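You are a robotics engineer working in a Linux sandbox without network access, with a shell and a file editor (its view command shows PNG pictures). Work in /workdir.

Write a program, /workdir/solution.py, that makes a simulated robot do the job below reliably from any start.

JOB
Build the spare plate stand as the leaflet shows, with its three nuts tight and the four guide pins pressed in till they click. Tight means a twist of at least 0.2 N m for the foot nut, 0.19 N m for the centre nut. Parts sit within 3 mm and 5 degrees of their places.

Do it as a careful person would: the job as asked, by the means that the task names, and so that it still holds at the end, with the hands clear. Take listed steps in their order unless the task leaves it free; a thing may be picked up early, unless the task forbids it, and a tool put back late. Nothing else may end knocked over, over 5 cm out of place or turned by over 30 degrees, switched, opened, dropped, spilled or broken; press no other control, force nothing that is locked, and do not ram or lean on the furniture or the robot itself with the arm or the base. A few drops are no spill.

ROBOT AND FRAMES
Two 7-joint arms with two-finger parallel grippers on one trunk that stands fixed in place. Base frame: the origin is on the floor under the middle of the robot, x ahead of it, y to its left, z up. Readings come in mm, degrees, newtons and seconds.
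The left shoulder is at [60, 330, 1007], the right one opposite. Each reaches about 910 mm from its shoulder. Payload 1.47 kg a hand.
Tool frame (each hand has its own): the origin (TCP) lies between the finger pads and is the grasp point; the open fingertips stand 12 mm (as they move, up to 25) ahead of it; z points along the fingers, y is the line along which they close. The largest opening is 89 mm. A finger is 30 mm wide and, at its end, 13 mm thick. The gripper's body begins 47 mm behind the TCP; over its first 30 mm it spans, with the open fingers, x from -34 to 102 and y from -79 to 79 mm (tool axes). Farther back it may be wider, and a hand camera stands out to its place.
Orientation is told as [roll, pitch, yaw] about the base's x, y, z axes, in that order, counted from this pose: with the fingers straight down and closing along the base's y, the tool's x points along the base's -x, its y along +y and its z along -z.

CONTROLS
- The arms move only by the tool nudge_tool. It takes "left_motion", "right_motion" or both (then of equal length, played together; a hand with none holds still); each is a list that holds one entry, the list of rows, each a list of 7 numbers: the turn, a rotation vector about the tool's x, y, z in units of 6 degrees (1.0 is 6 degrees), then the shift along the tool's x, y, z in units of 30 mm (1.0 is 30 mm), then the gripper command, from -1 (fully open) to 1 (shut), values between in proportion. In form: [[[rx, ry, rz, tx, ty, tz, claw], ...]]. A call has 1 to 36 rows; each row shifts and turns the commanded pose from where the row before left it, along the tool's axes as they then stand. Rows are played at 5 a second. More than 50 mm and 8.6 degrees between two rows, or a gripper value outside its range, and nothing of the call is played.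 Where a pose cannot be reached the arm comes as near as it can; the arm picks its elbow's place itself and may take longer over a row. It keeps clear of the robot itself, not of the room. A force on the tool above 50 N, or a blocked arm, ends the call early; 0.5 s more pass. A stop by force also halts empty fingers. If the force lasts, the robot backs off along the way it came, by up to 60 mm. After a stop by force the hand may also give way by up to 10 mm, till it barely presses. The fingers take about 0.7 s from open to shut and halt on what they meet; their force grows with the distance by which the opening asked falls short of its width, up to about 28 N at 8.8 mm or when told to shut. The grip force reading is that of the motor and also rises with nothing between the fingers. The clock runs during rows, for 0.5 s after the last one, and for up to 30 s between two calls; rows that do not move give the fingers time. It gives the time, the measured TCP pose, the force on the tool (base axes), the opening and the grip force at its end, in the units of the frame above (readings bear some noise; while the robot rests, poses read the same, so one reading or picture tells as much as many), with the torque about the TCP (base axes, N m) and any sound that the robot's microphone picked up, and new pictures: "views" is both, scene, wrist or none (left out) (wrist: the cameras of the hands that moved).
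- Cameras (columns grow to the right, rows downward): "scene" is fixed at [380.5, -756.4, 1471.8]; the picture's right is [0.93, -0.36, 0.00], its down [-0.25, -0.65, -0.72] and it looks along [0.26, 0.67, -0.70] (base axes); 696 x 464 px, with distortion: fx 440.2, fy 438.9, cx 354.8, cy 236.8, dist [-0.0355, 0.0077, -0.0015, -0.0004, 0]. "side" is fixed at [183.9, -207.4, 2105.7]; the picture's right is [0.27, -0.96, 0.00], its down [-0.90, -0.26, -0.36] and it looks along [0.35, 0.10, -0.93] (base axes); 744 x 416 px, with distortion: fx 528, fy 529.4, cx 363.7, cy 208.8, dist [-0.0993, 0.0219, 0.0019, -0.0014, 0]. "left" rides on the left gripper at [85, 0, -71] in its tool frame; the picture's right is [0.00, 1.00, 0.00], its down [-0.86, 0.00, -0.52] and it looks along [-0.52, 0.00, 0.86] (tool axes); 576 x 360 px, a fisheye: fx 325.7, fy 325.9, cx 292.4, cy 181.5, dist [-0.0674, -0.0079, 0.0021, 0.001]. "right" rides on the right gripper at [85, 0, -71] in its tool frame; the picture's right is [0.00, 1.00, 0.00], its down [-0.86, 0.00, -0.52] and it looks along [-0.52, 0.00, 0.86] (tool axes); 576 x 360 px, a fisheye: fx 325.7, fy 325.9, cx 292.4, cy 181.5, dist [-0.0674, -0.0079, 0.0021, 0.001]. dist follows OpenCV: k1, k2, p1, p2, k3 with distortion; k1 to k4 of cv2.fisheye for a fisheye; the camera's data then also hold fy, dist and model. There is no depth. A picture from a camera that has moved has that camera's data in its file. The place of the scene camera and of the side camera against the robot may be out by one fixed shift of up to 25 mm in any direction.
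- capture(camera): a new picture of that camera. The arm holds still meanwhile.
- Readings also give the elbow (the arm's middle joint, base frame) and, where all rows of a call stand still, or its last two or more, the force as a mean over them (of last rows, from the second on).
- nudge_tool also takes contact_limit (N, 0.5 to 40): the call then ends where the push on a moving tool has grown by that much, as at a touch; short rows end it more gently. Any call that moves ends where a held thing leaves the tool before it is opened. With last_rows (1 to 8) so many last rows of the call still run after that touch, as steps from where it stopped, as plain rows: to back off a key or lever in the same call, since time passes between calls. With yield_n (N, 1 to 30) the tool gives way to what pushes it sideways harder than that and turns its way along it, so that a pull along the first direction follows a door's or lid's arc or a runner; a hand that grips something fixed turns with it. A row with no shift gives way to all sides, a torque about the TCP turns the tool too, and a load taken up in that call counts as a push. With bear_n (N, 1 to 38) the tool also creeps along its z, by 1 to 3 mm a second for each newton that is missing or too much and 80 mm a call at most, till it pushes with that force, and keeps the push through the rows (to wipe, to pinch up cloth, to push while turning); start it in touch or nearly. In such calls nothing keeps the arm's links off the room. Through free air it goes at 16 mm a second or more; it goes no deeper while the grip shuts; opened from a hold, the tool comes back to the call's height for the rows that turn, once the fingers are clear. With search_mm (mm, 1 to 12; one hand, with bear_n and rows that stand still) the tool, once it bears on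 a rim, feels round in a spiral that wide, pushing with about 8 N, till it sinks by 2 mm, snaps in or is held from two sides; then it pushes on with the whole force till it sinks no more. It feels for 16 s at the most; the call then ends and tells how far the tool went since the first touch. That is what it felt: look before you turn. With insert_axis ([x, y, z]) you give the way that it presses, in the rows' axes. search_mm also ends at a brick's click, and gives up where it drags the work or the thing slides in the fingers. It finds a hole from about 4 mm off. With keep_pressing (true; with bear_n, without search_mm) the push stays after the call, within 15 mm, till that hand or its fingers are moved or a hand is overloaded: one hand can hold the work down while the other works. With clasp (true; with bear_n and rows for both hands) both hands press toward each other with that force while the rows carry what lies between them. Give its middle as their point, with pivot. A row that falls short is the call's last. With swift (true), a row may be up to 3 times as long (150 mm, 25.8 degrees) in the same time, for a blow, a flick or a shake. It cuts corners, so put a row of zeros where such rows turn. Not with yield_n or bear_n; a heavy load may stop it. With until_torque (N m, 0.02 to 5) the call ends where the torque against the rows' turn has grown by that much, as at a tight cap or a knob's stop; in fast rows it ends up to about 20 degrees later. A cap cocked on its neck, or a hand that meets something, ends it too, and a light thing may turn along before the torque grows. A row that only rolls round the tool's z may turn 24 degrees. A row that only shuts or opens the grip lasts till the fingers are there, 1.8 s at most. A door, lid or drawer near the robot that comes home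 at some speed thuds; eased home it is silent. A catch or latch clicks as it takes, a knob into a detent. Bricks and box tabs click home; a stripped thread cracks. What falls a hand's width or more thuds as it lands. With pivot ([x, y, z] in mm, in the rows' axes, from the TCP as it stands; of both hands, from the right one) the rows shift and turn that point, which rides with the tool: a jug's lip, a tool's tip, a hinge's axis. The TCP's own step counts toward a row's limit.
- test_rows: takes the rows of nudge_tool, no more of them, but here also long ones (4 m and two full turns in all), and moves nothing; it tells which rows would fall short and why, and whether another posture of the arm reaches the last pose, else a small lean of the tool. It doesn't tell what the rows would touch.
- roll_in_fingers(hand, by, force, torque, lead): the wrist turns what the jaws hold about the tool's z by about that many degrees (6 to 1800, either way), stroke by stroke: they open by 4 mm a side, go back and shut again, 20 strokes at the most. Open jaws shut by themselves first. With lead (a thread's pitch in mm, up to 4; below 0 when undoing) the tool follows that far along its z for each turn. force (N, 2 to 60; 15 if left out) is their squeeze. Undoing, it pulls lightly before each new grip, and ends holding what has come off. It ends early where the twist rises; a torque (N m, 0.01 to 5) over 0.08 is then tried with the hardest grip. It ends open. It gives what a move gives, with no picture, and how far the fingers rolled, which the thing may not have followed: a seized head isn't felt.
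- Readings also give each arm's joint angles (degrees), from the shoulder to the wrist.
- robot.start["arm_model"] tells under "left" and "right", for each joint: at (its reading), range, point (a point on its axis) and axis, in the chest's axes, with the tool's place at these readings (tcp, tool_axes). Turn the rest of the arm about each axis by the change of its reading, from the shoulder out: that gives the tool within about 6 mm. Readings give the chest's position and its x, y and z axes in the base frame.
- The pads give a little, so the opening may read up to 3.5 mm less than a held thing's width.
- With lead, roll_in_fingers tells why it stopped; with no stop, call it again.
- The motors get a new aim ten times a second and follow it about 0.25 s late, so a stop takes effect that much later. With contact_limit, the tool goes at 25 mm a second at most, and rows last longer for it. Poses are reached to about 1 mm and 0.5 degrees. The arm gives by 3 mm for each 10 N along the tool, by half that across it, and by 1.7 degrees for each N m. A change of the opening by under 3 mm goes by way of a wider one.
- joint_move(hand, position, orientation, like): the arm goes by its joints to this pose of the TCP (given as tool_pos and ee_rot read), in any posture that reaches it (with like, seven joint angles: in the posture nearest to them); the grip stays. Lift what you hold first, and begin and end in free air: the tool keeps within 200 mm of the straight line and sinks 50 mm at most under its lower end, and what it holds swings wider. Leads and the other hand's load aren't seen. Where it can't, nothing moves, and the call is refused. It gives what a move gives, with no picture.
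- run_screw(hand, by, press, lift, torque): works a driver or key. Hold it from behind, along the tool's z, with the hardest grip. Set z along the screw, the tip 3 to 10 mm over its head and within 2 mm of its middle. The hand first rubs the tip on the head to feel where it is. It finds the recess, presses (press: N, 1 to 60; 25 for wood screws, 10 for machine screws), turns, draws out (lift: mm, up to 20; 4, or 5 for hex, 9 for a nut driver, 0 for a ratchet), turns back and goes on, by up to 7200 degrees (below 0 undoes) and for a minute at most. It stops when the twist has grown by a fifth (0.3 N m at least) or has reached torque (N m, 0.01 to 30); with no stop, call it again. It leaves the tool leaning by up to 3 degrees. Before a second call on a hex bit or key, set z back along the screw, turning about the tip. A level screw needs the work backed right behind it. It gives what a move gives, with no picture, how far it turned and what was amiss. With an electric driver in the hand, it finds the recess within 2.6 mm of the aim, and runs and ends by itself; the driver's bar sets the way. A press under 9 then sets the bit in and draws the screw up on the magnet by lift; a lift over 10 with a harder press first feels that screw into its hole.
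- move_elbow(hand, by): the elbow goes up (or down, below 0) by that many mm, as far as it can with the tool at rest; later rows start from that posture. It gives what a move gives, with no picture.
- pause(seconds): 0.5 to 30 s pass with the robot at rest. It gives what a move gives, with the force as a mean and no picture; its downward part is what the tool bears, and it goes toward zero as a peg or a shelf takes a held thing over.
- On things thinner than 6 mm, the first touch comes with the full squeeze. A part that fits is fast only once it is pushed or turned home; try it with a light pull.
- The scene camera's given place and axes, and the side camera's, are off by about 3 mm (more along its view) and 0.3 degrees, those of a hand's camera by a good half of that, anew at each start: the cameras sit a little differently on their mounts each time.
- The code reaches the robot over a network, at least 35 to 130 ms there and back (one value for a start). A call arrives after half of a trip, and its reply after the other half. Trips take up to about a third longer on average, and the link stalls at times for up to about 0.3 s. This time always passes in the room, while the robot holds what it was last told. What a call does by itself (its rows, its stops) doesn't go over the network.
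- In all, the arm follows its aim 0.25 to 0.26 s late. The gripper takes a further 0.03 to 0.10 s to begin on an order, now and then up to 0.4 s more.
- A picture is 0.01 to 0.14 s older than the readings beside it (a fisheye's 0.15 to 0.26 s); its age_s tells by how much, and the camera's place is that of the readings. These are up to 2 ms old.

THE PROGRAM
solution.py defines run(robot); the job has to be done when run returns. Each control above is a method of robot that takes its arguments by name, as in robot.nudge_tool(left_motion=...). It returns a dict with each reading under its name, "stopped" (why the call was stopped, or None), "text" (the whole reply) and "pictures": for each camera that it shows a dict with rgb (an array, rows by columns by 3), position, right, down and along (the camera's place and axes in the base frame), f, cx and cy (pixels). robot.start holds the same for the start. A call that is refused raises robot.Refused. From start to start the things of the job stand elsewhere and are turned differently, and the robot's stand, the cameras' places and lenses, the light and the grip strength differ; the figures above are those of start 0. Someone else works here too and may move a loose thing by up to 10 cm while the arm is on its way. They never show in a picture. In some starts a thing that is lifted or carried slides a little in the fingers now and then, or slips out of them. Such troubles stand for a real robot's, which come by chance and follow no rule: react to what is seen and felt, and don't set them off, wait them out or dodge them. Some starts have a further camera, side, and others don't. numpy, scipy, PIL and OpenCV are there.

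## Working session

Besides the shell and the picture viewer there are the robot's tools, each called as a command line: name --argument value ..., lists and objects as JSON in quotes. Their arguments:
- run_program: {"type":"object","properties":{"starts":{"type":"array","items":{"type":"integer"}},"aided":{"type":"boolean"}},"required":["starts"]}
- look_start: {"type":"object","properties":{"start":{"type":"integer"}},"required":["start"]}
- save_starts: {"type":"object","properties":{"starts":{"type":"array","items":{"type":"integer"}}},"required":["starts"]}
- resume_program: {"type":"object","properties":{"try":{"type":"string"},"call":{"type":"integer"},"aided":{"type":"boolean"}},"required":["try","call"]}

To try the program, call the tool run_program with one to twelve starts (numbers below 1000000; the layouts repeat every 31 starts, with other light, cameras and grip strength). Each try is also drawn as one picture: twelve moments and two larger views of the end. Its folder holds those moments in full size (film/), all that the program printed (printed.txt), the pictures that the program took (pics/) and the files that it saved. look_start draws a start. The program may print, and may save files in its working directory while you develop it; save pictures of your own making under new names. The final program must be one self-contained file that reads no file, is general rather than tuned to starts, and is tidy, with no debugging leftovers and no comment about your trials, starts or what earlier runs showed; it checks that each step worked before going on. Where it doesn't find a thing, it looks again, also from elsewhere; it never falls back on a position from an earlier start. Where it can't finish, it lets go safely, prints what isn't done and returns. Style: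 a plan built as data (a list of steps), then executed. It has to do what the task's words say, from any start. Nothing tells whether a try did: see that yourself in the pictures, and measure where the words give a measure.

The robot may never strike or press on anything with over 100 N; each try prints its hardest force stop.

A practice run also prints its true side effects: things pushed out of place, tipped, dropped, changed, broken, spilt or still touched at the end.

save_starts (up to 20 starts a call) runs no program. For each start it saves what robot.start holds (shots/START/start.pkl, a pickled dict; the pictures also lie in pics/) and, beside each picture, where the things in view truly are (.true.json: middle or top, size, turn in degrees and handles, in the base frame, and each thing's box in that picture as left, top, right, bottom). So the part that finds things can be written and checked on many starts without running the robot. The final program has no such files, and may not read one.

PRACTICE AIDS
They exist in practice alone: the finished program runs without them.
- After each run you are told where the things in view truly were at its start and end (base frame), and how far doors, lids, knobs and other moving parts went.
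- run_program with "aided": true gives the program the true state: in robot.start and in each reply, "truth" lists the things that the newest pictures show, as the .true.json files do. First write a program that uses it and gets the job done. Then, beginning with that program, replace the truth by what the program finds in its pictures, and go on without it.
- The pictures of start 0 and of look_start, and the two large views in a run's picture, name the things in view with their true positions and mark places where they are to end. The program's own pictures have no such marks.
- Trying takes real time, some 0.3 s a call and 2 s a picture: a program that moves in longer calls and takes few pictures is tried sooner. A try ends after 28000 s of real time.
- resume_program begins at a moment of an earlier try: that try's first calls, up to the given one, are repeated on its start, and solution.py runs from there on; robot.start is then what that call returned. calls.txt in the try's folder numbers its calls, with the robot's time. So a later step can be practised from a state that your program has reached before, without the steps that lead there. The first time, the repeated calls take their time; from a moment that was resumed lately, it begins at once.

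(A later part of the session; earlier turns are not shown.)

run_program --starts '[94,95,97,98,99,100,101,102,103,104,105,106]' --aided true

```text
start 94: the program ran to its end; ended at 1575 s after 728 calls; force stops 0; side effects: none; picture: runs/033_start94/film.png
truly, at the start (base frame, mm): stand column middle [688.0, 232.0, 808.0], turned -69.0 degrees; stand slide middle [860.0, 171.0, 785.0], turned -156.0 degrees; nest carrier middle [609.0, -316.0, 755.0], turned 91.0 degrees; nest rail middle [528.0, 135.0, 748.0], turned 82.0 degrees; nest rail middle [809.0, 50.0, 748.0], turned -4.0 degrees; foot nut middle [541.0, 347.0, 748.0], turned -166.0 degrees; foot nut middle [708.0, -80.0, 748.0], turned 150.0 degrees; centre nut middle [688.0, 6.0, 746.0], turned 108.0 degrees; guide pin middle [506.0, -435.0, 759.0], turned 67.0 degrees; guide pin middle [620.0, -581.0, 759.0], turned -121.0 degrees; guide pin middle [499.0, -395.0, 759.0], turned 17.0 degrees; guide pin middle [503.0, -495.0, 759.0], turned -142.0 degrees; wooden rest middle [556.0, -289.0, 746.0], turned -115.0 degrees; parts holder middle [580.0, -480.0, 748.0], turned -90.0 degrees; leaflet middle [814.0, -339.0, 873.0], turned -93.0 degrees; stand base middle [580.0, -75.0, 757.0], turned -90.0 degrees
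truly, at the end (base frame, mm): stand column middle [579.0, -75.0, 821.0], turned -90.0 degrees; stand slide middle [579.0, -74.0, 879.0], turned 90.0 degrees; nest carrier middle [579.0, -75.0, 911.0], turned -90.0 degrees; nest rail middle [549.0, -75.0, 921.0], turned -90.0 degrees; nest rail middle [610.0, -75.0, 921.0], turned -90.0 degrees; foot nut middle [579.0, -153.0, 767.0], turned -162.0 degrees; foot nut middle [578.0, 3.0, 767.0], turned -44.0 degrees; centre nut middle [579.0, -74.0, 919.0], turned 167.0 degrees; guide pin middle [630.0, -13.0, 925.0], turned 111.0 degrees; guide pin middle [630.0, -137.0, 925.0], turned -105.0 degrees; guide pin middle [529.0, -13.0, 925.0], turned 166.0 degrees; guide pin middle [529.0, -137.0, 924.0], turned -111.0 degrees; tin lid middle [480.0, 538.0, 757.0], turned -90.0 degrees; steriliser tin middle [480.0, 752.0, 758.0], turned -90.0 degrees
The stand is built.
END call 728 t 1574 real 1940 cpu 124

start 95: the program ran to its end; ended at 441 s after 142 calls; force stops 0; side effects: none; picture: runs/033_start95/film.png
truly, at the start (base frame, mm): stand column middle [775.0, 385.0, 808.0], turned 82.0 degrees; stand slide middle [612.0, 322.0, 785.0], turned 55.0 degrees; nest carrier middle [557.0, -149.0, 760.0], turned -90.0 degrees; nest rail middle [555.0, 502.0, 748.0], turned -123.0 degrees; nest rail middle [694.0, 463.0, 748.0], turned -82.0 degrees; foot nut middle [637.0, 240.0, 748.0], turned -89.0 degrees; foot nut middle [806.0, 199.0, 748.0], turned -106.0 degrees; centre nut middle [533.0, 120.0, 746.0], turned 67.0 degrees; guide pin middle [725.0, -211.0, 759.0], turned -171.0 degrees; guide pin middle [729.0, -403.0, 759.0], turned -52.0 degrees; guide pin middle [692.0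, -230.0, 759.0], turned -114.0 degrees; guide pin middle [679.0, -109.0, 759.0], turned 175.0 degrees; wooden rest middle [590.0, -159.0, 746.0], turned -72.0 degrees; stand base middle [630.0, 75.0, 757.0], turned -90.0 degrees
truly, at the end (base frame, mm): stand column middle [871.0, 368.0, 765.0], turned 79.0 degrees; stand slide middle [612.0, 322.0, 785.0], turned 55.0 degrees; nest carrier middle [557.0, -149.0, 760.0], turned -90.0 degrees; nest rail middle [555.0, 502.0, 748.0], turned -123.0 degrees; nest rail middle [694.0, 463.0, 748.0], turned -82.0 degrees; foot nut middle [637.0, 240.0, 748.0], turned -89.0 degrees; foot nut middle [806.0, 199.0, 748.0], turned -106.0 degrees; centre nut middle [533.0, 120.0, 746.0], turned 67.0 degrees; guide pin middle [725.0, -211.0, 759.0], turned -171.0 degrees; guide pin middle [729.0, -403.0, 759.0], turned -52.0 degrees; guide pin middle [692.0, -230.0, 759.0], turned -114.0 degrees; guide pin middle [679.0, -109.0, 759.0], turned 175.0 degrees
set the column on the base: the part slipped out of the left hand
set the column on the base: no column is within reach
set the column on the base: no column is within reach
set the column on the base: no column is within reach
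set the column on the base: no column is within reach
set the column on the base: no column is within reach
set the column on the base: no column is within reach
set the column on the base: no column is within reach
Not done: set the column on the base, make room for the foot nuts, put on the first foot nut, tighten the first foot nut, put on the second foot nut, tighten the second foot nut, put the slide in the column, bring far parts nearer, lay the carrier on the slide, put on the centre nut, tighten the centre nut, lay rail 1, lay rail 2, press in guide pin 1, press in guide pin 2, press in guide pin 3, press in guide pin 4, check the rails and pins, take the hands away
END call 142 t 441 real 700 cpu 240

start 97: the program ran to its end; ended at 1479 s after 707 calls; force stops 0; side effects: none; picture: runs/033_start97/film.png
truly, at the start (base frame, mm): stand column middle [746.0, 236.0, 808.0], turned -88.0 degrees; stand slide middle [917.0, 188.0, 785.0], turned 44.0 degrees; nest carrier middle [660.0, -248.0, 757.0], turned 146.0 degrees; nest rail middle [533.0, 251.0, 748.0], turned 103.0 degrees; nest rail middle [629.0, 227.0, 748.0], turned -145.0 degrees; foot nut middle [574.0, 148.0, 748.0], turned -177.0 degrees; foot nut middle [856.0, 20.0, 748.0], turned 143.0 degrees; centre nut middle [744.0, -440.0, 746.0], turned 120.0 degrees; guide pin middle [716.0, -515.0, 759.0], turned 43.0 degrees; guide pin middle [533.0, -136.0, 759.0], turned 54.0 degrees; guide pin middle [548.0, -413.0, 759.0], turned -16.0 degrees; guide pin middle [623.0, -527.0, 759.0], turned -151.0 degrees; wooden rest middle [605.0, -251.0, 746.0], turned -105.0 degrees; stand base middle [630.0, -25.0, 757.0], turned -90.0 degrees
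truly, at the end (base frame, mm): stand column middle [629.0, -25.0, 821.0], turned -89.0 degrees; stand slide middle [630.0, -25.0, 879.0], turned -90.0 degrees; nest carrier middle [630.0, -25.0, 911.0], turned -90.0 degrees; nest rail middle [661.0, -25.0, 921.0], turned 90.0 degrees; nest rail middle [599.0, -25.0, 921.0], turned 91.0 degrees; foot nut middle [628.0, 53.0, 767.0], turned -131.0 degrees; foot nut middle [629.0, -103.0, 767.0], turned 158.0 degrees; centre nut middle [630.0, -25.0, 919.0], turned 148.0 degrees; guide pin middle [680.0, -87.0, 925.0], turned 43.0 degrees; guide pin middle [579.0, 37.0, 925.0], turned 39.0 degrees; guide pin middle [679.0, 37.0, 925.0], turned -31.0 degrees; guide pin middle [580.0, -87.0, 924.0], turned -121.0 degrees
The stand is built.
END call 707 t 1479 real 1787 cpu 121

start 98: the program ran to its end; ended at 1434 s after 687 calls; force stops 0; side effects: none; picture: runs/033_start98/film.png
truly, at the start (base frame, mm): stand column middle [804.0, 144.0, 808.0], turned -78.0 degrees; stand slide middle [598.0, 270.0, 785.0], turned -107.0 degrees; nest carrier middle [620.0, -165.0, 760.0], turned -90.0 degrees; nest rail middle [580.0, 467.0, 748.0], turned 104.0 degrees; nest rail middle [662.0, 459.0, 748.0], turned -105.0 degrees; foot nut middle [660.0, 352.0, 748.0], turned -77.0 degrees; foot nut middle [516.0, 49.0, 748.0], turned -135.0 degrees; centre nut middle [713.0, 241.0, 746.0], turned 170.0 degrees; guide pin middle [724.0, -135.0, 759.0], turned 97.0 degrees; guide pin middle [700.0, -293.0, 759.0], turned -53.0 degrees; guide pin middle [556.0, -265.0, 759.0], turned -24.0 degrees; guide pin middle [605.0, -413.0, 759.0], turned 55.0 degrees; wooden rest middle [620.0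, -165.0, 746.0], turned -90.0 degrees; parts holder middle [630.0, -330.0, 748.0], turned -90.0 degrees; stand base middle [630.0, 75.0, 757.0], turned -90.0 degrees
truly, at the end (base frame, mm): stand column middle [629.0, 76.0, 821.0], turned -90.0 degrees; stand slide middle [629.0, 76.0, 879.0], turned 90.0 degrees; nest carrier middle [629.0, 76.0, 911.0], turned -90.0 degrees; nest rail middle [660.0, 76.0, 921.0], turned -90.0 degrees; nest rail middle [598.0, 76.0, 921.0], turned 90.0 degrees; foot nut middle [630.0, -3.0, 767.0], turned 146.0 degrees; foot nut middle [629.0, 153.0, 767.0], turned 44.0 degrees; centre nut middle [629.0, 76.0, 919.0], turned 121.0 degrees; guide pin middle [579.0, 138.0, 925.0], turned 67.0 degrees; guide pin middle [580.0, 14.0, 925.0], turned -23.0 degrees; guide pin middle [680.0, 138.0, 925.0], turned 35.0 degrees; guide pin middle [680.0, 14.0, 925.0], turned 41.0 degrees; tin lid middle [530.0, 688.0, 757.0], turned -90.0 degrees
The stand is built.
END call 687 t 1434 real 1797 cpu 124

start 99: the program ran to its end; ended at 2676 s after 898 calls; force stops 1, the hardest at 56 N; side effects: ps rail on the floor; picture: runs/033_start99/film.png
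truly, at the start (base frame, mm): stand column middle [692.0, 344.0, 808.0], turned 79.0 degrees; stand slide middle [519.0, 277.0, 785.0], turned 91.0 degrees; nest carrier middle [520.0, -156.0, 760.0], turned -97.0 degrees; nest rail middle [465.0, 447.0, 748.0], turned 54.0 degrees; nest rail middle [600.0, 303.0, 748.0], turned 87.0 degrees; foot nut middle [645.0, 144.0, 748.0], turned -22.0 degrees; foot nut middle [431.0, 4.0, 748.0], turned 135.0 degrees; centre nut middle [728.0, 59.0, 746.0], turned -70.0 degrees; guide pin middle [609.0, -412.0, 759.0], turned -20.0 degrees; guide pin middle [624.0, -211.0, 759.0], turned 63.0 degrees; guide pin middle [553.0, -403.0, 759.0], turned 138.0 degrees; guide pin middle [435.0, -268.0, 759.0], turned -24.0 degrees; wooden rest middle [520.0, -156.0, 746.0], turned -97.0 degrees; stand base middle [530.0, 75.0, 757.0], turned -90.0 degrees; leaflet middle [784.0, -215.0, 873.0], turned -90.0 degrees; parts holder middle [530.0, -330.0, 748.0], turned -90.0 degrees
truly, at the end (base frame, mm): stand column middle [541.0, 44.0, 821.0], turned -96.0 degrees; stand slide middle [541.0, 44.0, 879.0], turned 84.0 degrees; nest carrier middle [540.0, 44.0, 911.0], turned -96.0 degrees; nest rail middle [510.0, 47.0, 921.0], turned -96.0 degrees; nest rail middle [366.0, -13.0, 9.0], turned 78.0 degrees; foot nut middle [549.0, 121.0, 767.0], turned 16.0 degrees; foot nut middle [533.0, -35.0, 767.0], turned -176.0 degrees; centre nut middle [541.0, 44.0, 919.0], turned -103.0 degrees; guide pin middle [609.0, -412.0, 759.0], turned -20.0 degrees; guide pin middle [624.0, -211.0, 759.0], turned 63.0 degrees; guide pin middle [553.0, -403.0, 759.0], turned 138.0 degrees; guide pin middle [435.0, -268.0, 759.0], turned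 -24.0 degrees; tin lid middle [430.0, 688.0, 757.0], turned -90.0 degrees
make room for the foot nuts: the part slipped out of the left hand
lay rail 1: the part slipped out of the left hand
lay rail 1: the rail's width shows that it lies another way up
lay rail 2: the left arm was stopped in row 6 (left hand): the arm was blocked (hand on something outside); the commanded pose is now the measured one
lay rail 2: no rail is within reach
lay rail 2: no rail is within reach
lay rail 2: no rail is within reach
lay rail 2: no rail is within reach
lay rail 2: no rail is within reach
lay rail 2: no rail is within reach
lay rail 2: the right arm was stopped in row 25 (right hand): the force on the tool passed its limit at 56 N (the readings are from after the stop); the commanded pose is now the measured one
Not done: lay rail 2, press in guide pin 1, press in guide pin 2, press in guide pin 3, press in guide pin 4, check the rails and pins, take the hands away
END call 898 t 2676 real 3326 cpu 1018

start 100: the program ran to its end; ended at 1585 s after 714 calls; force stops 0; side effects: none; picture: runs/033_start100/film.png
truly, at the start (base frame, mm): stand column middle [735.0, 328.0, 808.0], turned -22.0 degrees; stand slide middle [681.0, 152.0, 785.0], turned 162.0 degrees; nest carrier middle [566.0, -251.0, 760.0], turned -100.0 degrees; nest rail middle [546.0, 296.0, 748.0], turned 105.0 degrees; nest rail middle [845.0, 67.0, 748.0], turned -83.0 degrees; foot nut middle [585.0, 136.0, 748.0], turned -124.0 degrees; foot nut middle [479.0, 39.0, 748.0], turned -113.0 degrees; centre nut middle [772.0, -6.0, 746.0], turned -19.0 degrees; guide pin middle [543.0, -505.0, 759.0], turned -38.0 degrees; guide pin middle [503.0, -424.0, 759.0], turned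 132.0 degrees; guide pin middle [707.0, -186.0, 759.0], turned -91.0 degrees; guide pin middle [487.0, -479.0, 759.0], turned -85.0 degrees; wooden rest middle [566.0, -251.0, 746.0], turned -100.0 degrees; stand base middle [580.0, -25.0, 757.0], turned -90.0 degrees; parts holder middle [580.0, -430.0, 748.0], turned -90.0 degrees; tin lid middle [480.0, 588.0, 757.0], turned -90.0 degrees
truly, at the end (base frame, mm): stand column middle [579.0, -25.0, 821.0], turned -89.0 degrees; stand slide middle [579.0, -26.0, 879.0], turned 90.0 degrees; nest carrier middle [579.0, -26.0, 911.0], turned -90.0 degrees; nest rail middle [548.0, -25.0, 921.0], turned 90.0 degrees; nest rail middle [610.0, -25.0, 921.0], turned -90.0 degrees; foot nut middle [578.0, 53.0, 767.0], turned -34.0 degrees; foot nut middle [579.0, -103.0, 767.0], turned -25.0 degrees; centre nut middle [579.0, -26.0, 919.0], turned -23.0 degrees; guide pin middle [630.0, -88.0, 925.0], turned -23.0 degrees; guide pin middle [629.0, 37.0, 925.0], turned 147.0 degrees; guide pin middle [529.0, 36.0, 925.0], turned 13.0 degrees; guide pin middle [529.0, -88.0, 924.0], turned -54.0 degrees; tin lid middle [480.0, 588.0, 757.0], turned -90.0 degrees
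The stand is built.
END call 714 t 1585 real 1930 cpu 132

start 101: the program ran to its end; ended at 1481 s after 685 calls; force stops 1, the hardest at 50 N; side effects: none; picture: runs/033_start101/film.png
truly, at the start (base frame, mm): stand column middle [795.0, 130.0, 808.0], turned -77.0 degrees; stand slide middle [636.0, 116.0, 785.0], turned -22.0 degrees; nest carrier middle [577.0, -330.0, 757.0], turned 31.0 degrees; nest rail middle [506.0, 146.0, 748.0], turned 66.0 degrees; nest rail middle [603.0, 243.0, 748.0], turned -87.0 degrees; foot nut middle [698.0, -42.0, 748.0], turned 137.0 degrees; foot nut middle [436.0, -78.0, 748.0], turned -88.0 degrees; centre nut middle [626.0, -356.0, 746.0], turned 169.0 degrees; guide pin middle [450.0, -309.0, 759.0], turned 134.0 degrees; guide pin middle [452.0, -378.0, 759.0], turned -98.0 degrees; guide pin middle [639.0, -486.0, 759.0], turned -32.0 degrees; guide pin middle [446.0, -230.0, 759.0], turned 44.0 degrees; stand base middle [530.0, -75.0, 757.0], turned -90.0 degrees; wooden rest middle [517.0, -316.0, 746.0], turned -87.0 degrees; parts holder middle [530.0, -480.0, 748.0], turned -90.0 degrees
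truly, at the end (base frame, mm): stand column middle [528.0, -75.0, 821.0], turned -90.0 degrees; stand slide middle [528.0, -75.0, 879.0], turned -90.0 degrees; nest carrier middle [528.0, -75.0, 911.0], turned 90.0 degrees; nest rail middle [497.0, -75.0, 921.0], turned -90.0 degrees; nest rail middle [560.0, -75.0, 921.0], turned -90.0 degrees; foot nut middle [529.0, -153.0, 767.0], turned -85.0 degrees; foot nut middle [528.0, 3.0, 767.0], turned 82.0 degrees; centre nut middle [528.0, -75.0, 919.0], turned -176.0 degrees; guide pin middle [578.0, -13.0, 925.0], turned 148.0 degrees; guide pin middle [478.0, -138.0, 925.0], turned -68.0 degrees; guide pin middle [579.0, -137.0, 925.0], turned -32.0 degrees; guide pin middle [478.0, -14.0, 925.0], turned 88.0 degrees; tin lid middle [430.0, 538.0, 757.0], turned -90.0 degrees; steriliser tin middle [430.0, 752.0, 758.0], turned -90.0 degrees
put on the first foot nut: the hand met something on its way down to the foot nut
tighten the first foot nut: the left arm was stopped in row 13 (left hand): the force on the tool passed its limit at 50 N (the readings are from after the stop); the commanded pose is now the measured one
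The stand is built.
END call 685 t 1481 real 1891 cpu 154

start 102: the program ran to its end; ended at 1896 s after 634 calls; force stops 0; side effects: ps pin on the floor; picture: runs/033_start102/film.png
truly, at the start (base frame, mm): stand column middle [654.0, 266.0, 808.0], turned -179.0 degrees; stand slide middle [447.0, 210.0, 785.0], turned 10.0 degrees; nest carrier middle [420.0, -215.0, 760.0], turned -90.0 degrees; nest rail middle [409.0, 407.0, 748.0], turned -95.0 degrees; nest rail middle [500.0, 406.0, 748.0], turned -80.0 degrees; foot nut middle [597.0, 123.0, 748.0], turned 103.0 degrees; foot nut middle [708.0, 125.0, 748.0], turned 129.0 degrees; centre nut middle [519.0, -166.0, 746.0], turned 2.0 degrees; guide pin middle [510.0, -368.0, 759.0], turned 96.0 degrees; guide pin middle [358.0, -333.0, 759.0], turned 111.0 degrees; guide pin middle [452.0, -490.0, 759.0], turned -34.0 degrees; guide pin middle [339.0, -191.0, 759.0], turned 105.0 degrees; leaflet middle [652.0, -170.0, 873.0], turned -88.0 degrees; wooden rest middle [420.0, -215.0, 746.0], turned -90.0 degrees; stand base middle [430.0, 25.0, 757.0], turned -90.0 degrees; parts holder middle [430.0, -380.0, 748.0], turned -90.0 degrees
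truly, at the end (base frame, mm): stand column middle [430.0, 25.0, 821.0], turned 90.0 degrees; stand slide middle [429.0, 25.0, 879.0], turned -90.0 degrees; nest carrier middle [322.0, -202.0, 748.0], turned 62.0 degrees; nest rail middle [409.0, 407.0, 748.0], turned -95.0 degrees; nest rail middle [500.0, 406.0, 748.0], turned -80.0 degrees; foot nut middle [430.0, 103.0, 767.0], turned -154.0 degrees; foot nut middle [430.0, -53.0, 767.0], turned 152.0 degrees; centre nut middle [519.0, -166.0, 746.0], turned 2.0 degrees; guide pin middle [510.0, -368.0, 759.0], turned 96.0 degrees; guide pin middle [358.0, -333.0, 759.0], turned 111.0 degrees; guide pin middle [452.0, -490.0, 759.0], turned -34.0 degrees; guide pin middle [293.0, -170.0, 7.0], turned -35.0 degrees; tin lid middle [330.0, 638.0, 757.0], turned -90.0 degrees; steriliser tin middle [330.0, 852.0, 758.0], turned -90.0 degrees
lay the carrier on the slide: the part slipped out of the left hand
lay the carrier on the slide: no carrier is within reach
lay the carrier on the slide: no carrier is within reach
lay the carrier on the slide: no carrier is within reach
lay the carrier on the slide: no carrier is within reach
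lay the carrier on the slide: no carrier is within reach
lay the carrier on the slide: no carrier is within reach
lay the carrier on the slide: no carrier is within reach
Not done: lay the carrier on the slide, put on the centre nut, tighten the centre nut, lay rail 1, lay rail 2, press in guide pin 1, press in guide pin 2, press in guide pin 3, press in guide pin 4, check the rails and pins, take the hands away
END call 634 t 1896 real 2454 cpu 741

start 103: the program ran to its end; ended at 1399 s after 690 calls; force stops 0; side effects: none; picture: runs/033_start103/film.png
truly, at the start (base frame, mm): stand column middle [702.0, 26.0, 808.0], turned 94.0 degrees; stand slide middle [468.0, 102.0, 785.0], turned 87.0 degrees; nest carrier middle [516.0, -309.0, 760.0], turned 104.0 degrees; nest rail middle [550.0, 242.0, 748.0], turned -171.0 degrees; nest rail middle [712.0, 249.0, 748.0], turned 155.0 degrees; foot nut middle [648.0, -154.0, 748.0], turned -123.0 degrees; foot nut middle [578.0, 79.0, 748.0], turned -18.0 degrees; centre nut middle [433.0, -155.0, 746.0], turned -178.0 degrees; guide pin middle [621.0, -366.0, 759.0], turned -148.0 degrees; guide pin middle [598.0, -502.0, 759.0], turned -10.0 degrees; guide pin middle [655.0, -233.0, 759.0], turned -126.0 degrees; guide pin middle [464.0, -447.0, 759.0], turned -19.0 degrees; wooden rest middle [491.0, -303.0, 746.0], turned -102.0 degrees; parts holder middle [530.0, -480.0, 748.0], turned -90.0 degrees; stand base middle [530.0, -75.0, 757.0], turned -90.0 degrees; leaflet middle [784.0, -365.0, 873.0], turned -90.0 degrees
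truly, at the end (base frame, mm): stand column middle [529.0, -75.0, 821.0], turned 90.0 degrees; stand slide middle [530.0, -74.0, 879.0], turned 90.0 degrees; nest carrier middle [530.0, -74.0, 911.0], turned 90.0 degrees; nest rail middle [498.0, -73.0, 921.0], turned 90.0 degrees; nest rail middle [561.0, -74.0, 921.0], turned 90.0 degrees; foot nut middle [529.0, -153.0, 767.0], turned 8.0 degrees; foot nut middle [529.0, 3.0, 767.0], turned 55.0 degrees; centre nut middle [530.0, -74.0, 919.0], turned -135.0 degrees; guide pin middle [580.0, -12.0, 924.0], turned -134.0 degrees; guide pin middle [579.0, -136.0, 924.0], turned -25.0 degrees; guide pin middle [480.0, -12.0, 924.0], turned -21.0 degrees; guide pin middle [479.0, -136.0, 925.0], turned 11.0 degrees; tin lid middle [430.0, 538.0, 757.0], turned -90.0 degrees; steriliser tin middle [430.0, 752.0, 758.0], turned -90.0 degrees
lay rail 2: the part slipped out of the left hand
The stand is built.
END call 690 t 1398 real 1820 cpu 125

start 104: the program ran to its end; ended at 1533 s after 711 calls; force stops 0; side effects: none; picture: runs/033_start104/film.png
truly, at the start (base frame, mm): stand column middle [683.0, 257.0, 808.0], turned -88.0 degrees; stand slide middle [619.0, 70.0, 785.0], turned -138.0 degrees; nest carrier middle [516.0, -220.0, 756.0], turned -4.0 degrees; nest rail middle [432.0, 333.0, 748.0], turned -60.0 degrees; nest rail middle [550.0, 318.0, 748.0], turned 159.0 degrees; foot nut middle [762.0, -1.0, 748.0], turned -162.0 degrees; foot nut middle [526.0, 249.0, 748.0], turned 165.0 degrees; centre nut middle [440.0, 232.0, 746.0], turned 48.0 degrees; guide pin middle [527.0, -498.0, 759.0], turned 42.0 degrees; guide pin middle [571.0, -62.0, 759.0],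 turned -157.0 degrees; guide pin middle [383.0, -342.0, 759.0], turned 49.0 degrees; guide pin middle [393.0, -399.0, 759.0], turned -58.0 degrees; stand base middle [480.0, 25.0, 757.0], turned -90.0 degrees; wooden rest middle [493.0, -225.0, 746.0], turned -75.0 degrees; tin lid middle [380.0, 638.0, 757.0], turned -90.0 degrees; leaflet middle [734.0, -265.0, 873.0], turned -90.0 degrees
truly, at the end (base frame, mm): stand column middle [479.0, 25.0, 821.0], turned -90.0 degrees; stand slide middle [480.0, 25.0, 879.0], turned 90.0 degrees; nest carrier middle [480.0, 25.0, 911.0], turned -89.0 degrees; nest rail middle [449.0, 25.0, 921.0], turned 91.0 degrees; nest rail middle [510.0, 26.0, 921.0], turned 91.0 degrees; foot nut middle [480.0, -53.0, 767.0], turned -15.0 degrees; foot nut middle [480.0, 103.0, 767.0], turned -107.0 degrees; centre nut middle [480.0, 25.0, 919.0], turned 16.0 degrees; guide pin middle [531.0, -37.0, 925.0], turned 42.0 degrees; guide pin middle [429.0, 87.0, 924.0], turned -21.0 degrees; guide pin middle [529.0, 88.0, 925.0], turned -41.0 degrees; guide pin middle [430.0, -37.0, 925.0], turned 138.0 degrees; tin lid middle [380.0, 638.0, 757.0], turned -90.0 degrees
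The stand is built.
END call 711 t 1533 real 1875 cpu 117

start 105: the program ran to its end; ended at 1494 s after 715 calls; force stops 0; side effects: none; picture: runs/033_start105/film.png
truly, at the start (base frame, mm): stand column middle [799.0, 261.0, 808.0], turned -5.0 degrees; stand slide middle [576.0, 161.0, 785.0], turned 87.0 degrees; nest carrier middle [596.0, -239.0, 760.0], turned 85.0 degrees; nest rail middle [471.0, 282.0, 748.0], turned 85.0 degrees; nest rail middle [608.0, 283.0, 748.0], turned -76.0 degrees; foot nut middle [745.0, 132.0, 748.0], turned 73.0 degrees; foot nut middle [688.0, 29.0, 748.0], turned -108.0 degrees; centre nut middle [837.0, 1.0, 746.0], turned 28.0 degrees; guide pin middle [499.0, -226.0, 759.0], turned 5.0 degrees; guide pin middle [602.0, -349.0, 759.0], turned -136.0 degrees; guide pin middle [495.0, -475.0, 759.0], turned 38.0 degrees; guide pin middle [697.0, -214.0, 759.0], turned 66.0 degrees; wooden rest middle [570.0, -258.0, 746.0], turned -98.0 degrees; parts holder middle [580.0, -430.0, 748.0], turned -90.0 degrees; leaflet middle [821.0, -322.0, 873.0], turned -90.0 degrees; stand base middle [580.0, -25.0, 757.0], turned -90.0 degrees
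truly, at the end (base frame, mm): stand column middle [579.0, -24.0, 821.0], turned -89.0 degrees; stand slide middle [579.0, -24.0, 879.0], turned 90.0 degrees; nest carrier middle [579.0, -24.0, 911.0], turned 90.0 degrees; nest rail middle [611.0, -24.0, 921.0], turned 90.0 degrees; nest rail middle [548.0, -24.0, 921.0], turned -90.0 degrees; foot nut middle [579.0, -103.0, 767.0], turned 70.0 degrees; foot nut middle [578.0, 53.0, 767.0], turned -127.0 degrees; centre nut middle [579.0, -24.0, 919.0], turned 55.0 degrees; guide pin middle [529.0, 37.0, 925.0], turned 35.0 degrees; guide pin middle [529.0, -87.0, 925.0], turned 179.0 degrees; guide pin middle [630.0, -86.0, 924.0], turned 39.0 degrees; guide pin middle [629.0, 38.0, 924.0], turned 81.0 degrees; tin lid middle [480.0, 588.0, 757.0], turned -90.0 degrees
The stand is built.
END call 715 t 1494 real 1862 cpu 119

start 106: the program ran to its end; ended at 2132 s after 1042 calls; force stops 0; side effects: none; picture: runs/033_start106/film.png
truly, at the start (base frame, mm): stand column middle [748.0, 246.0, 808.0], turned 132.0 degrees; stand slide middle [466.0, 213.0, 785.0], turned -115.0 degrees; nest carrier middle [467.0, -184.0, 756.0], turned -170.0 degrees; nest rail middle [542.0, 374.0, 748.0], turned -86.0 degrees; nest rail middle [613.0, 234.0, 748.0], turned -108.0 degrees; foot nut middle [735.0, 102.0, 748.0], turned 165.0 degrees; foot nut middle [635.0, -20.0, 748.0], turned 168.0 degrees; centre nut middle [602.0, -168.0, 746.0], turned -15.0 degrees; guide pin middle [659.0, -315.0, 759.0], turned 137.0 degrees; guide pin middle [455.0, -303.0, 759.0], turned 125.0 degrees; guide pin middle [635.0, -357.0, 759.0], turned 75.0 degrees; guide pin middle [536.0, -492.0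, 759.0], turned 175.0 degrees; wooden rest middle [486.0, -175.0, 746.0], turned -87.0 degrees; stand base middle [530.0, 25.0, 757.0], turned -90.0 degrees; parts holder middle [530.0, -380.0, 748.0], turned -90.0 degrees; tin lid middle [430.0, 638.0, 757.0], turned -90.0 degrees
truly, at the end (base frame, mm): stand column middle [528.0, 26.0, 821.0], turned 91.0 degrees; stand slide middle [528.0, 26.0, 879.0], turned 90.0 degrees; nest carrier middle [528.0, 26.0, 911.0], turned 90.0 degrees; nest rail middle [497.0, 26.0, 921.0], turned 91.0 degrees; nest rail middle [559.0, 26.0, 921.0], turned -90.0 degrees; foot nut middle [528.0, -53.0, 767.0], turned -72.0 degrees; foot nut middle [526.0, 103.0, 767.0], turned -32.0 degrees; centre nut middle [528.0, 26.0, 919.0], turned -20.0 degrees; guide pin middle [578.0, 88.0, 925.0], turned 152.0 degrees; guide pin middle [477.0, 87.0, 924.0], turned 155.0 degrees; guide pin middle [579.0, -36.0, 924.0], turned -96.0 degrees; guide pin middle [478.0, -37.0, 925.0], turned -154.0 degrees; tin lid middle [430.0, 638.0, 757.0], turned -90.0 degrees
set the column on the base: the column has shifted in the hand and does not go into its place
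put on the second foot nut: the part slipped out of the left hand
lay rail 1: the part slipped out of the left hand
lay rail 2: the fingers did not get a proper hold of the rail on its side
lay rail 2: a move of the left arm was refused: row 25 steps farther than a row can; nothing moved
press in guide pin 3: the part slipped out of the right hand
The stand is built.
END call 1041 t 2132 real 2506 cpu 293
```

```bash
cd /workdir; ls; ls runs | tail -20; wc -l dev/src/*.py
```

```text
dev
pics
runs
shots
solution.py
start0
tt.py
032_start77
032_start81
032_start91
032_start92
032_start93
032_start94
032_start95
032_start96
033_start100
033_start101
033_start102
033_start103
033_start104
033_start105
033_start106
033_start94
033_start95
033_start97
033_start98
033_start99
  200 dev/src/a_geometry.py
  108 dev/src/b_parts.py
  248 dev/src/c_vision.py
  224 dev/src/d_arm.py
  229 dev/src/e_bench.py
  369 dev/src/f_planner.py
  580 dev/src/g_job.py
 1958 total
```

```bash
cd /workdir; cat dev/src/a_geometry.py dev/src/b_parts.py
```

```text
"""Builds the spare plate stand from the leaflet.

The hand cameras find the parts and keep a model of the table up to date, a
planner picks a hand, a grasp and a clear path for each part, and the steps of
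PLAN are carried out in order, each checked before the next one begins.
Lengths are in mm, angles in degrees, poses are 4 x 4 matrices in the base frame.
"""
import contextlib
import functools
import itertools
import math
from dataclasses import dataclass, field, replace

import cv2
import numpy as np
from numpy.linalg import inv, norm
from scipy.spatial.transform import Rotation

HANDS = ("left", "right")
TABLE = 740.0


class Trouble(Exception):
    """Something did not go as planned."""


# ---------------------------------------------------------------- geometry

def frame(place=(0, 0, 0), yaw=0.0, pitch=0.0, roll=0.0):
    (cy, sy), (cp, sp), (cr, sr) = ((math.cos(a), math.sin(a)) for a in map(math.radians, (yaw, pitch, roll)))
    return np.array([[cy * cp, cy * sp * sr - sy * cr, cy * sp * cr + sy * sr, place[0]],
                     [sy * cp, sy * sp * sr + cy * cr, sy * sp * cr - cy * sr, place[1]],
                     [-sp, cp * sr, cp * cr, place[2]],
                     [0.0, 0.0, 0.0, 1.0]])


def twist(amounts):
    """The small motion given by three shifts and three turns about x, y and z."""
    return frame(amounts[:3], *amounts[:2:-1])


def apply(pose, points):
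    return np.asarray(points, float) @ pose[:3, :3].T + pose[:3, 3]


def shifted(pose, by):
    return frame(by) @ pose


def raised(pose, by):
    return shifted(pose, (0, 0, by))


def turned(pose, centre, angle):
    """The pose after a turn about the vertical through a point."""
    return frame(centre, angle) @ frame(-np.asarray(centre)) @ pose


def heading(vector):
    return math.degrees(math.atan2(vector[1], vector[0]))


def wrap(angle):
    return (angle + 180) % 360 - 180


def turn_between(a, b):
    return math.degrees(math.acos(np.clip((np.trace(a[:3, :3].T @ b[:3, :3]) - 1) / 2, -1, 1)))


class Solids:
    """A union of boxes and cylinders, each with its own frame and half sizes."""

    def __init__(self, poses=(), halves=(), rounds=()):
        self.poses = np.reshape(poses, (-1, 4, 4)).astype(float)
        self.halves = np.reshape(halves, (-1, 3)).astype(float)
        self.rounds = np.array(rounds, bool)

    def __add__(self, other):
        return Solids(np.concatenate([self.poses, other.poses]), np.concatenate([self.halves, other.halves]),
                      np.concatenate([self.rounds, other.rounds]))

    def __iter__(self):
        return (Solids(*one) for one in zip(self.poses, self.halves, self.rounds[:, None]))

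    def at(self, pose):
        return Solids(pose @ self.poses, self.halves, self.rounds)

    def grown(self, by):
        return Solids(self.poses, self.halves + by, self.rounds)

    def local(self, points):
        return (np.asarray(points, float)[None] - self.poses[:, None, :3, 3]) @ self.poses[:, :3, :3]

    def distances(self, points):
        """The signed distance of every point from every solid."""
        local = self.local(points)
        out = np.abs(local) - self.halves[:, None]
        radial = np.hypot(local[self.rounds, :, 0], local[self.rounds, :, 1]) - self.halves[self.rounds, :1]
        out[self.rounds, :, 0], out[self.rounds, :, 1] = radial, -np.inf
        return norm(np.maximum(out, 0), axis=2) + np.minimum(out.max(axis=2), 0)

    def distance(self, points):
        return self.distances(points).min(axis=0, initial=np.inf)

    def only(self, keep):
        return Solids(self.poses[keep], self.halves[keep], self.rounds[keep])

    def near(self, point, radius):
        return self.only(self.distances([point])[:, 0] < radius)

    def gaps(self, poses, others, rise=0.0):
        """The least room between these solids, set at each pose and swept up by rise, and each of the others."""
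        mine = poses[:, None] @ self.poses
        mine[..., 2, 3] += rise / 2
        found = others.distances(mine[..., :3, 3].reshape(-1, 3)).T.reshape(*mine.shape[:2], -1)
        found -= norm(self.halves, axis=1)[:, None] + rise / 2
        pose, own, other = np.nonzero(found < 30)
        a, b = mine[pose, own], others.poses[other]
        axes_a, axes_b = a[:, :3, :3].transpose(0, 2, 1), b[:, :3, :3].transpose(0, 2, 1)
        both = np.concatenate([axes_a, axes_b], axis=1)
        axes = np.concatenate([both, np.cross(both, (0, 0, 1)), np.cross(axes_a[:, :, None], axes_b[:, None]).reshape(-1, 9, 3)], axis=1) + 1e-9
        axes /= norm(axes, axis=2, keepdims=True)
        room = np.abs(axes @ (b - a)[:, :3, 3:])[..., 0] - np.abs(axes[..., 2]) * rise / 2
        for placed, halves, rounds in ((a, self.halves[own], self.rounds[own]), (b, others.halves[other], others.rounds[other])):
            x, y, z = (np.abs(axes @ placed[:, :3, :3]) * halves[:, None]).transpose(2, 0, 1)
            room -= np.where(rounds[:, None], np.hypot(x, y), x + y) + z
        found[pose, own, other] = room.max(axis=1, initial=-np.inf)
        return found.min(axis=1)

    def hides(self, eye, points):
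        """For each point, whether a solid lies between it and the eye."""
        start = self.local([eye])
        ray = self.local(points) - start + 1e-9
        one, two = (-self.halves[:, None] - start) / ray, (self.halves[:, None] - start) / ray
        enter, leave = np.minimum(one, two), np.maximum(one, two)
        start, ray = start[self.rounds, :, :2], ray[self.rounds, :, :2]
        square = (ray * ray).sum(axis=2)
        middle = -(ray * start).sum(axis=2) / square
        spread = np.sqrt(np.maximum(middle ** 2 - ((start * start).sum(axis=2) - self.halves[self.rounds, :1] ** 2) / square, 0))
        enter[self.rounds, :, 0], leave[self.rounds, :, 0] = middle - spread, middle + spread
        enter, leave = enter.max(axis=2), leave.min(axis=2)
        return ((enter < leave) & (enter < 1) & (leave > 0)).any(axis=0)

    def skin(self, step):
        """Points spread over the surface."""
        found = [np.zeros((0, 3))]
        for pose, half, is_round in zip(self.poses, self.halves, self.rounds):
            grid = np.stack(np.meshgrid(*(np.linspace(-1, 1, int(2 * h / step) + 2) for h in half)), -1).reshape(-1, 3)
            grid = grid[np.abs(grid).max(axis=1) == 1]
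            if is_round:
                grid[:, :2] *= (np.abs(grid[:, :2]).max(axis=1) / (norm(grid[:, :2], axis=1) + 1e-9))[:, None]
            found.append(apply(pose, grid * half))
        return np.concatenate(found)

    def rims(self, step):
        """Points along all edges, as rows of: place, normal of one face, normal of the other."""
        found = [np.zeros((0, 3, 3))]
        for pose, half, is_round in zip(self.poses, self.halves, self.rounds):
            axes, rows = np.eye(3), []
            if is_round:
                for angle in np.linspace(0, math.tau, max(12, int(math.tau * half[0] / step)), endpoint=False):
                    out = np.array([math.cos(angle), math.sin(angle), 0])
                    rows += [(half * (out + end), out, end) for end in (axes[2], -axes[2])]
            else:
                for axis, one, two in itertools.product(range(3), (1, -1), (1, -1)):
                    count = max(1, int(2 * half[axis] / step))
                    normals = one * axes[axis - 1], two * axes[axis - 2]
                    rows += [(half * (sum(normals) + along * axes[axis]), *normals)
                             for along in (2 * np.arange(count) + 1) / count - 1]
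            rows = np.array(rows) @ pose[:3, :3].T
            rows[:, 0] += pose[:3, 3]
            found.append(rows)
        return np.concatenate(found)


def block(xs, ys, zs):
    low, high = np.sort(np.array([xs, ys, zs], float), axis=1).T
    return Solids(frame((low + high) / 2), (high - low) / 2, [False])


def slab(length, width, zs, places=((0, 0),)):
    return union(block((x - length / 2, x + length / 2), (y - width / 2, y + width / 2), zs) for x, y in places)


def rod(diameter, zs, places=((0, 0),)):
    boxes = slab(diameter, diameter, zs, places)
    return Solids(boxes.poses, boxes.halves, ~boxes.rounds)


def union(solids):
    return sum(solids, Solids())


def pair(x):
    return [(x, 0), (-x, 0)]


def corners(x, y):
    return [(x, y), (x, -y), (-x, y), (-x, -y)]


# ---------------------------------------------------------------- the things on the table

@dataclass(eq=False)
class Kind:
    """A type of thing, lying in one way. Its frame is level and lies in the middle of its underside.

    turns is the number of headings at which it looks the same, faint holds the edges that pictures do not show well.
    For a fallen part, posture is the upright part's frame, and becomes is the kind that one tipping makes of it.
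    """
    name: str
    colours: tuple
    solids: Solids
    holes: Solids = field(default_factory=Solids)
    faint: Solids = field(default_factory=Solids)
    turns: int = 2
    count: int = 1
    bevel: float = 0.0
    upright: "Kind" = None
    becomes: "Kind" = None
    posture: np.ndarray = field(default_factory=frame)

    def __post_init__(self):
        self.upright, self.is_round = self.upright or self, self.turns > 2
        self.skin, self.core = self.solids.skin(6), self.solids.grown(-min(2.5, self.solids.halves.min())).skin(6)
        self.height = self.skin[:, 2].max()
        self.radius = norm(self.skin[:, :2], axis=1).max()
        step = np.clip(self.radius / 20, 1.5, 8)
        rims = self.solids.rims(step)
        filled = sum(self.solids.distance(rims[:, 0] + 0.2 * (a * rims[:, 1] + b * rims[:, 2])) < 0
                     for a, b in corners(1, 1))
        rims[:, 0] -= self.bevel * (rims[:, 1] + rims[:, 2])
        mouths = self.holes.rims(step)
        mouths = mouths[self.solids.distance(mouths[:, 0] + 0.2 * mouths[:, 2]) > 0]
        self.edges = np.concatenate([rims[filled == 1], mouths])

    def fallen(self, manner, posture, turns=1, becomes=None):
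        points = self.solids.at(posture).rims(1)[:, 0]
        low, high = points.min(axis=0), points.max(axis=0)
        posture = shifted(posture, -np.append((low + high)[:2] / 2, low[2]))
        return replace(self, name=f"{self.name} {manner}", solids=self.solids.at(posture), holes=self.holes.at(posture),
                       faint=self.faint.at(posture), turns=turns, becomes=becomes or self, posture=posture)


BASE = Kind("base", ("dark",), slab(230, 130, (0, 13)) + rod(6, (13, 34), pair(78)), bevel=0.3)
COLUMN = Kind("column", ("metal",), slab(190, 56, (0, 6)) + slab(80, 42.4, (6, 136)),
              rod(8.5, (0, 6), pair(78)) + slab(73, 35, (3, 136)))
SLIDE = Kind("slide", ("dark",), slab(72, 33.5, (0, 55)) + slab(79.4, 42.4, (55, 68.5))
             + rod(5.5, (68.5, 91)) + rod(5.5, (68.5, 76), pair(28)), faint=slab(80, 40, (-1, 3)))
CARRIER = Kind("carrier", ("metal",), slab(94, 48, (0, 10)) + slab(30, 120, (0, 10), pair(62))
               + rod(5, (10, 17), corners(54, 31.5)), rod(8.5, (0, 10), [(0, 0)] + pair(28)) + rod(9.5, (0, 10), corners(62, 50)),
               bevel=0.35)
RAIL = Kind("rail", ("blue",), slab(122, 18, (0, 16)), count=2)
FOOT_NUT = Kind("foot nut", ("orange", "wood"), rod(25.1, (0, 16)) + rod(27, (0.8, 15)), rod(7, (0, 16)) + rod(10.4, (8, 16)),
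                turns=24, count=2, faint=rod(30, (14, 15.5)) + rod(30, (-1, 0.5)))
CENTRE_NUT = Kind("centre nut", ("metal", "wood", "orange"), rod(23.2, (0, 12.3)) + rod(25.6, (0.7, 11.5)), rod(7.2, (0, 12.3)) + rod(10.6, (6, 12.3)),
                  turns=24, faint=rod(30, (11, 12)) + rod(30, (-1, 0.4)))
PIN = Kind("guide pin", ("red",), rod(6, (0, 8)) + rod(13.6, (8, 29)) + rod(6.2, (29, 38.6)), turns=24, count=4,
           faint=rod(16, (28.5, 38)) + rod(16, (-1, 2)))
HOLDER = Kind("parts holder", ("dark",), slab(84, 84, (0, 17)))
REST = Kind("wooden rest", ("wood", "orange"), slab(102, 10, (0, 4)) + slab(10, 76, (0, 12), pair(56)))
LEAFLET = Kind("leaflet", ("metal", "dark", "blue", "red", "orange", "wood"), slab(420, 193, (0, 2)))
LEAFLET_BOARD = Kind("leaflet's board", (), slab(420, 2, (0, 328)).at(frame((0, -96, 0), roll=-36)))
FINISHED_STAND = Kind("finished stand", (), slab(80, 43, (0, 162)) + slab(154, 120, (162, 200)))
PARTS = (COLUMN, CARRIER, SLIDE, RAIL, FOOT_NUT, PIN, CENTRE_NUT)
NUTS = (FOOT_NUT, CENTRE_NUT)

FLAT_COLUMN = COLUMN.fallen("lying flat", frame(pitch=93) @ frame(yaw=90))
FLAT_SLIDE = SLIDE.fallen("lying flat", frame(pitch=85.4) @ frame(yaw=90))
SLIDE_ON_EDGE = SLIDE.fallen("on its edge", frame(pitch=86.2))
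FOOT_NUT_ON_EDGE = FOOT_NUT.fallen("on its edge", frame(pitch=90))
CENTRE_NUT_ON_EDGE = CENTRE_NUT.fallen("on its edge", frame(pitch=90))
FOOT_NUT_UPSIDE_DOWN = FOOT_NUT.fallen("upside down", frame(pitch=180), 24, FOOT_NUT_ON_EDGE)
CENTRE_NUT_UPSIDE_DOWN = CENTRE_NUT.fallen("upside down", frame(pitch=180), 24, CENTRE_NUT_ON_EDGE)
LYING_PIN = PIN.fallen("lying down", frame(pitch=90))
RAIL_ON_END = RAIL.fallen("on its end", frame(pitch=90))
RAIL_ON_SIDE = RAIL.fallen("on its side", frame(roll=90), 2, RAIL_ON_END)
RAIL_UPSIDE_DOWN = RAIL.fallen("upside down", frame(roll=180), 2, RAIL_ON_END)
FLAT_RAILS = (RAIL, RAIL_ON_SIDE, RAIL_UPSIDE_DOWN)
OTHER_WAY_UP = {RAIL: RAIL_UPSIDE_DOWN, FOOT_NUT: FOOT_NUT_UPSIDE_DOWN, FOOT_NUT_UPSIDE_DOWN: FOOT_NUT,
                CENTRE_NUT: CENTRE_NUT_UPSIDE_DOWN, CENTRE_NUT_UPSIDE_DOWN: CENTRE_NUT}
# The fallen parts that their outline tells from upright ones.
FALLEN = (FLAT_COLUMN, FLAT_SLIDE, SLIDE_ON_EDGE, FOOT_NUT_ON_EDGE, CENTRE_NUT_ON_EDGE, LYING_PIN, RAIL_ON_SIDE, RAIL_ON_END)


@dataclass(eq=False)
class Thing:
    kind: Kind
    pose: np.ndarray
    loose: bool = True

    @property
    def place(self):
        return self.pose[:3, 3]

    @property
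    def solids(self):
        return self.kind.solids.at(self.pose)

    def distance_from(self, pose):
        """How far any point of it would shift if it took that pose."""
        return np.abs(apply(pose, self.kind.skin) - apply(self.pose, self.kind.skin)).max()

    @property
    def is_propped(self):
        """Whether it rests on something other than the table."""
        return self.place[2] > TABLE + 1.5 or self.pose[2, 2] < math.cos(math.radians(1.5))
```

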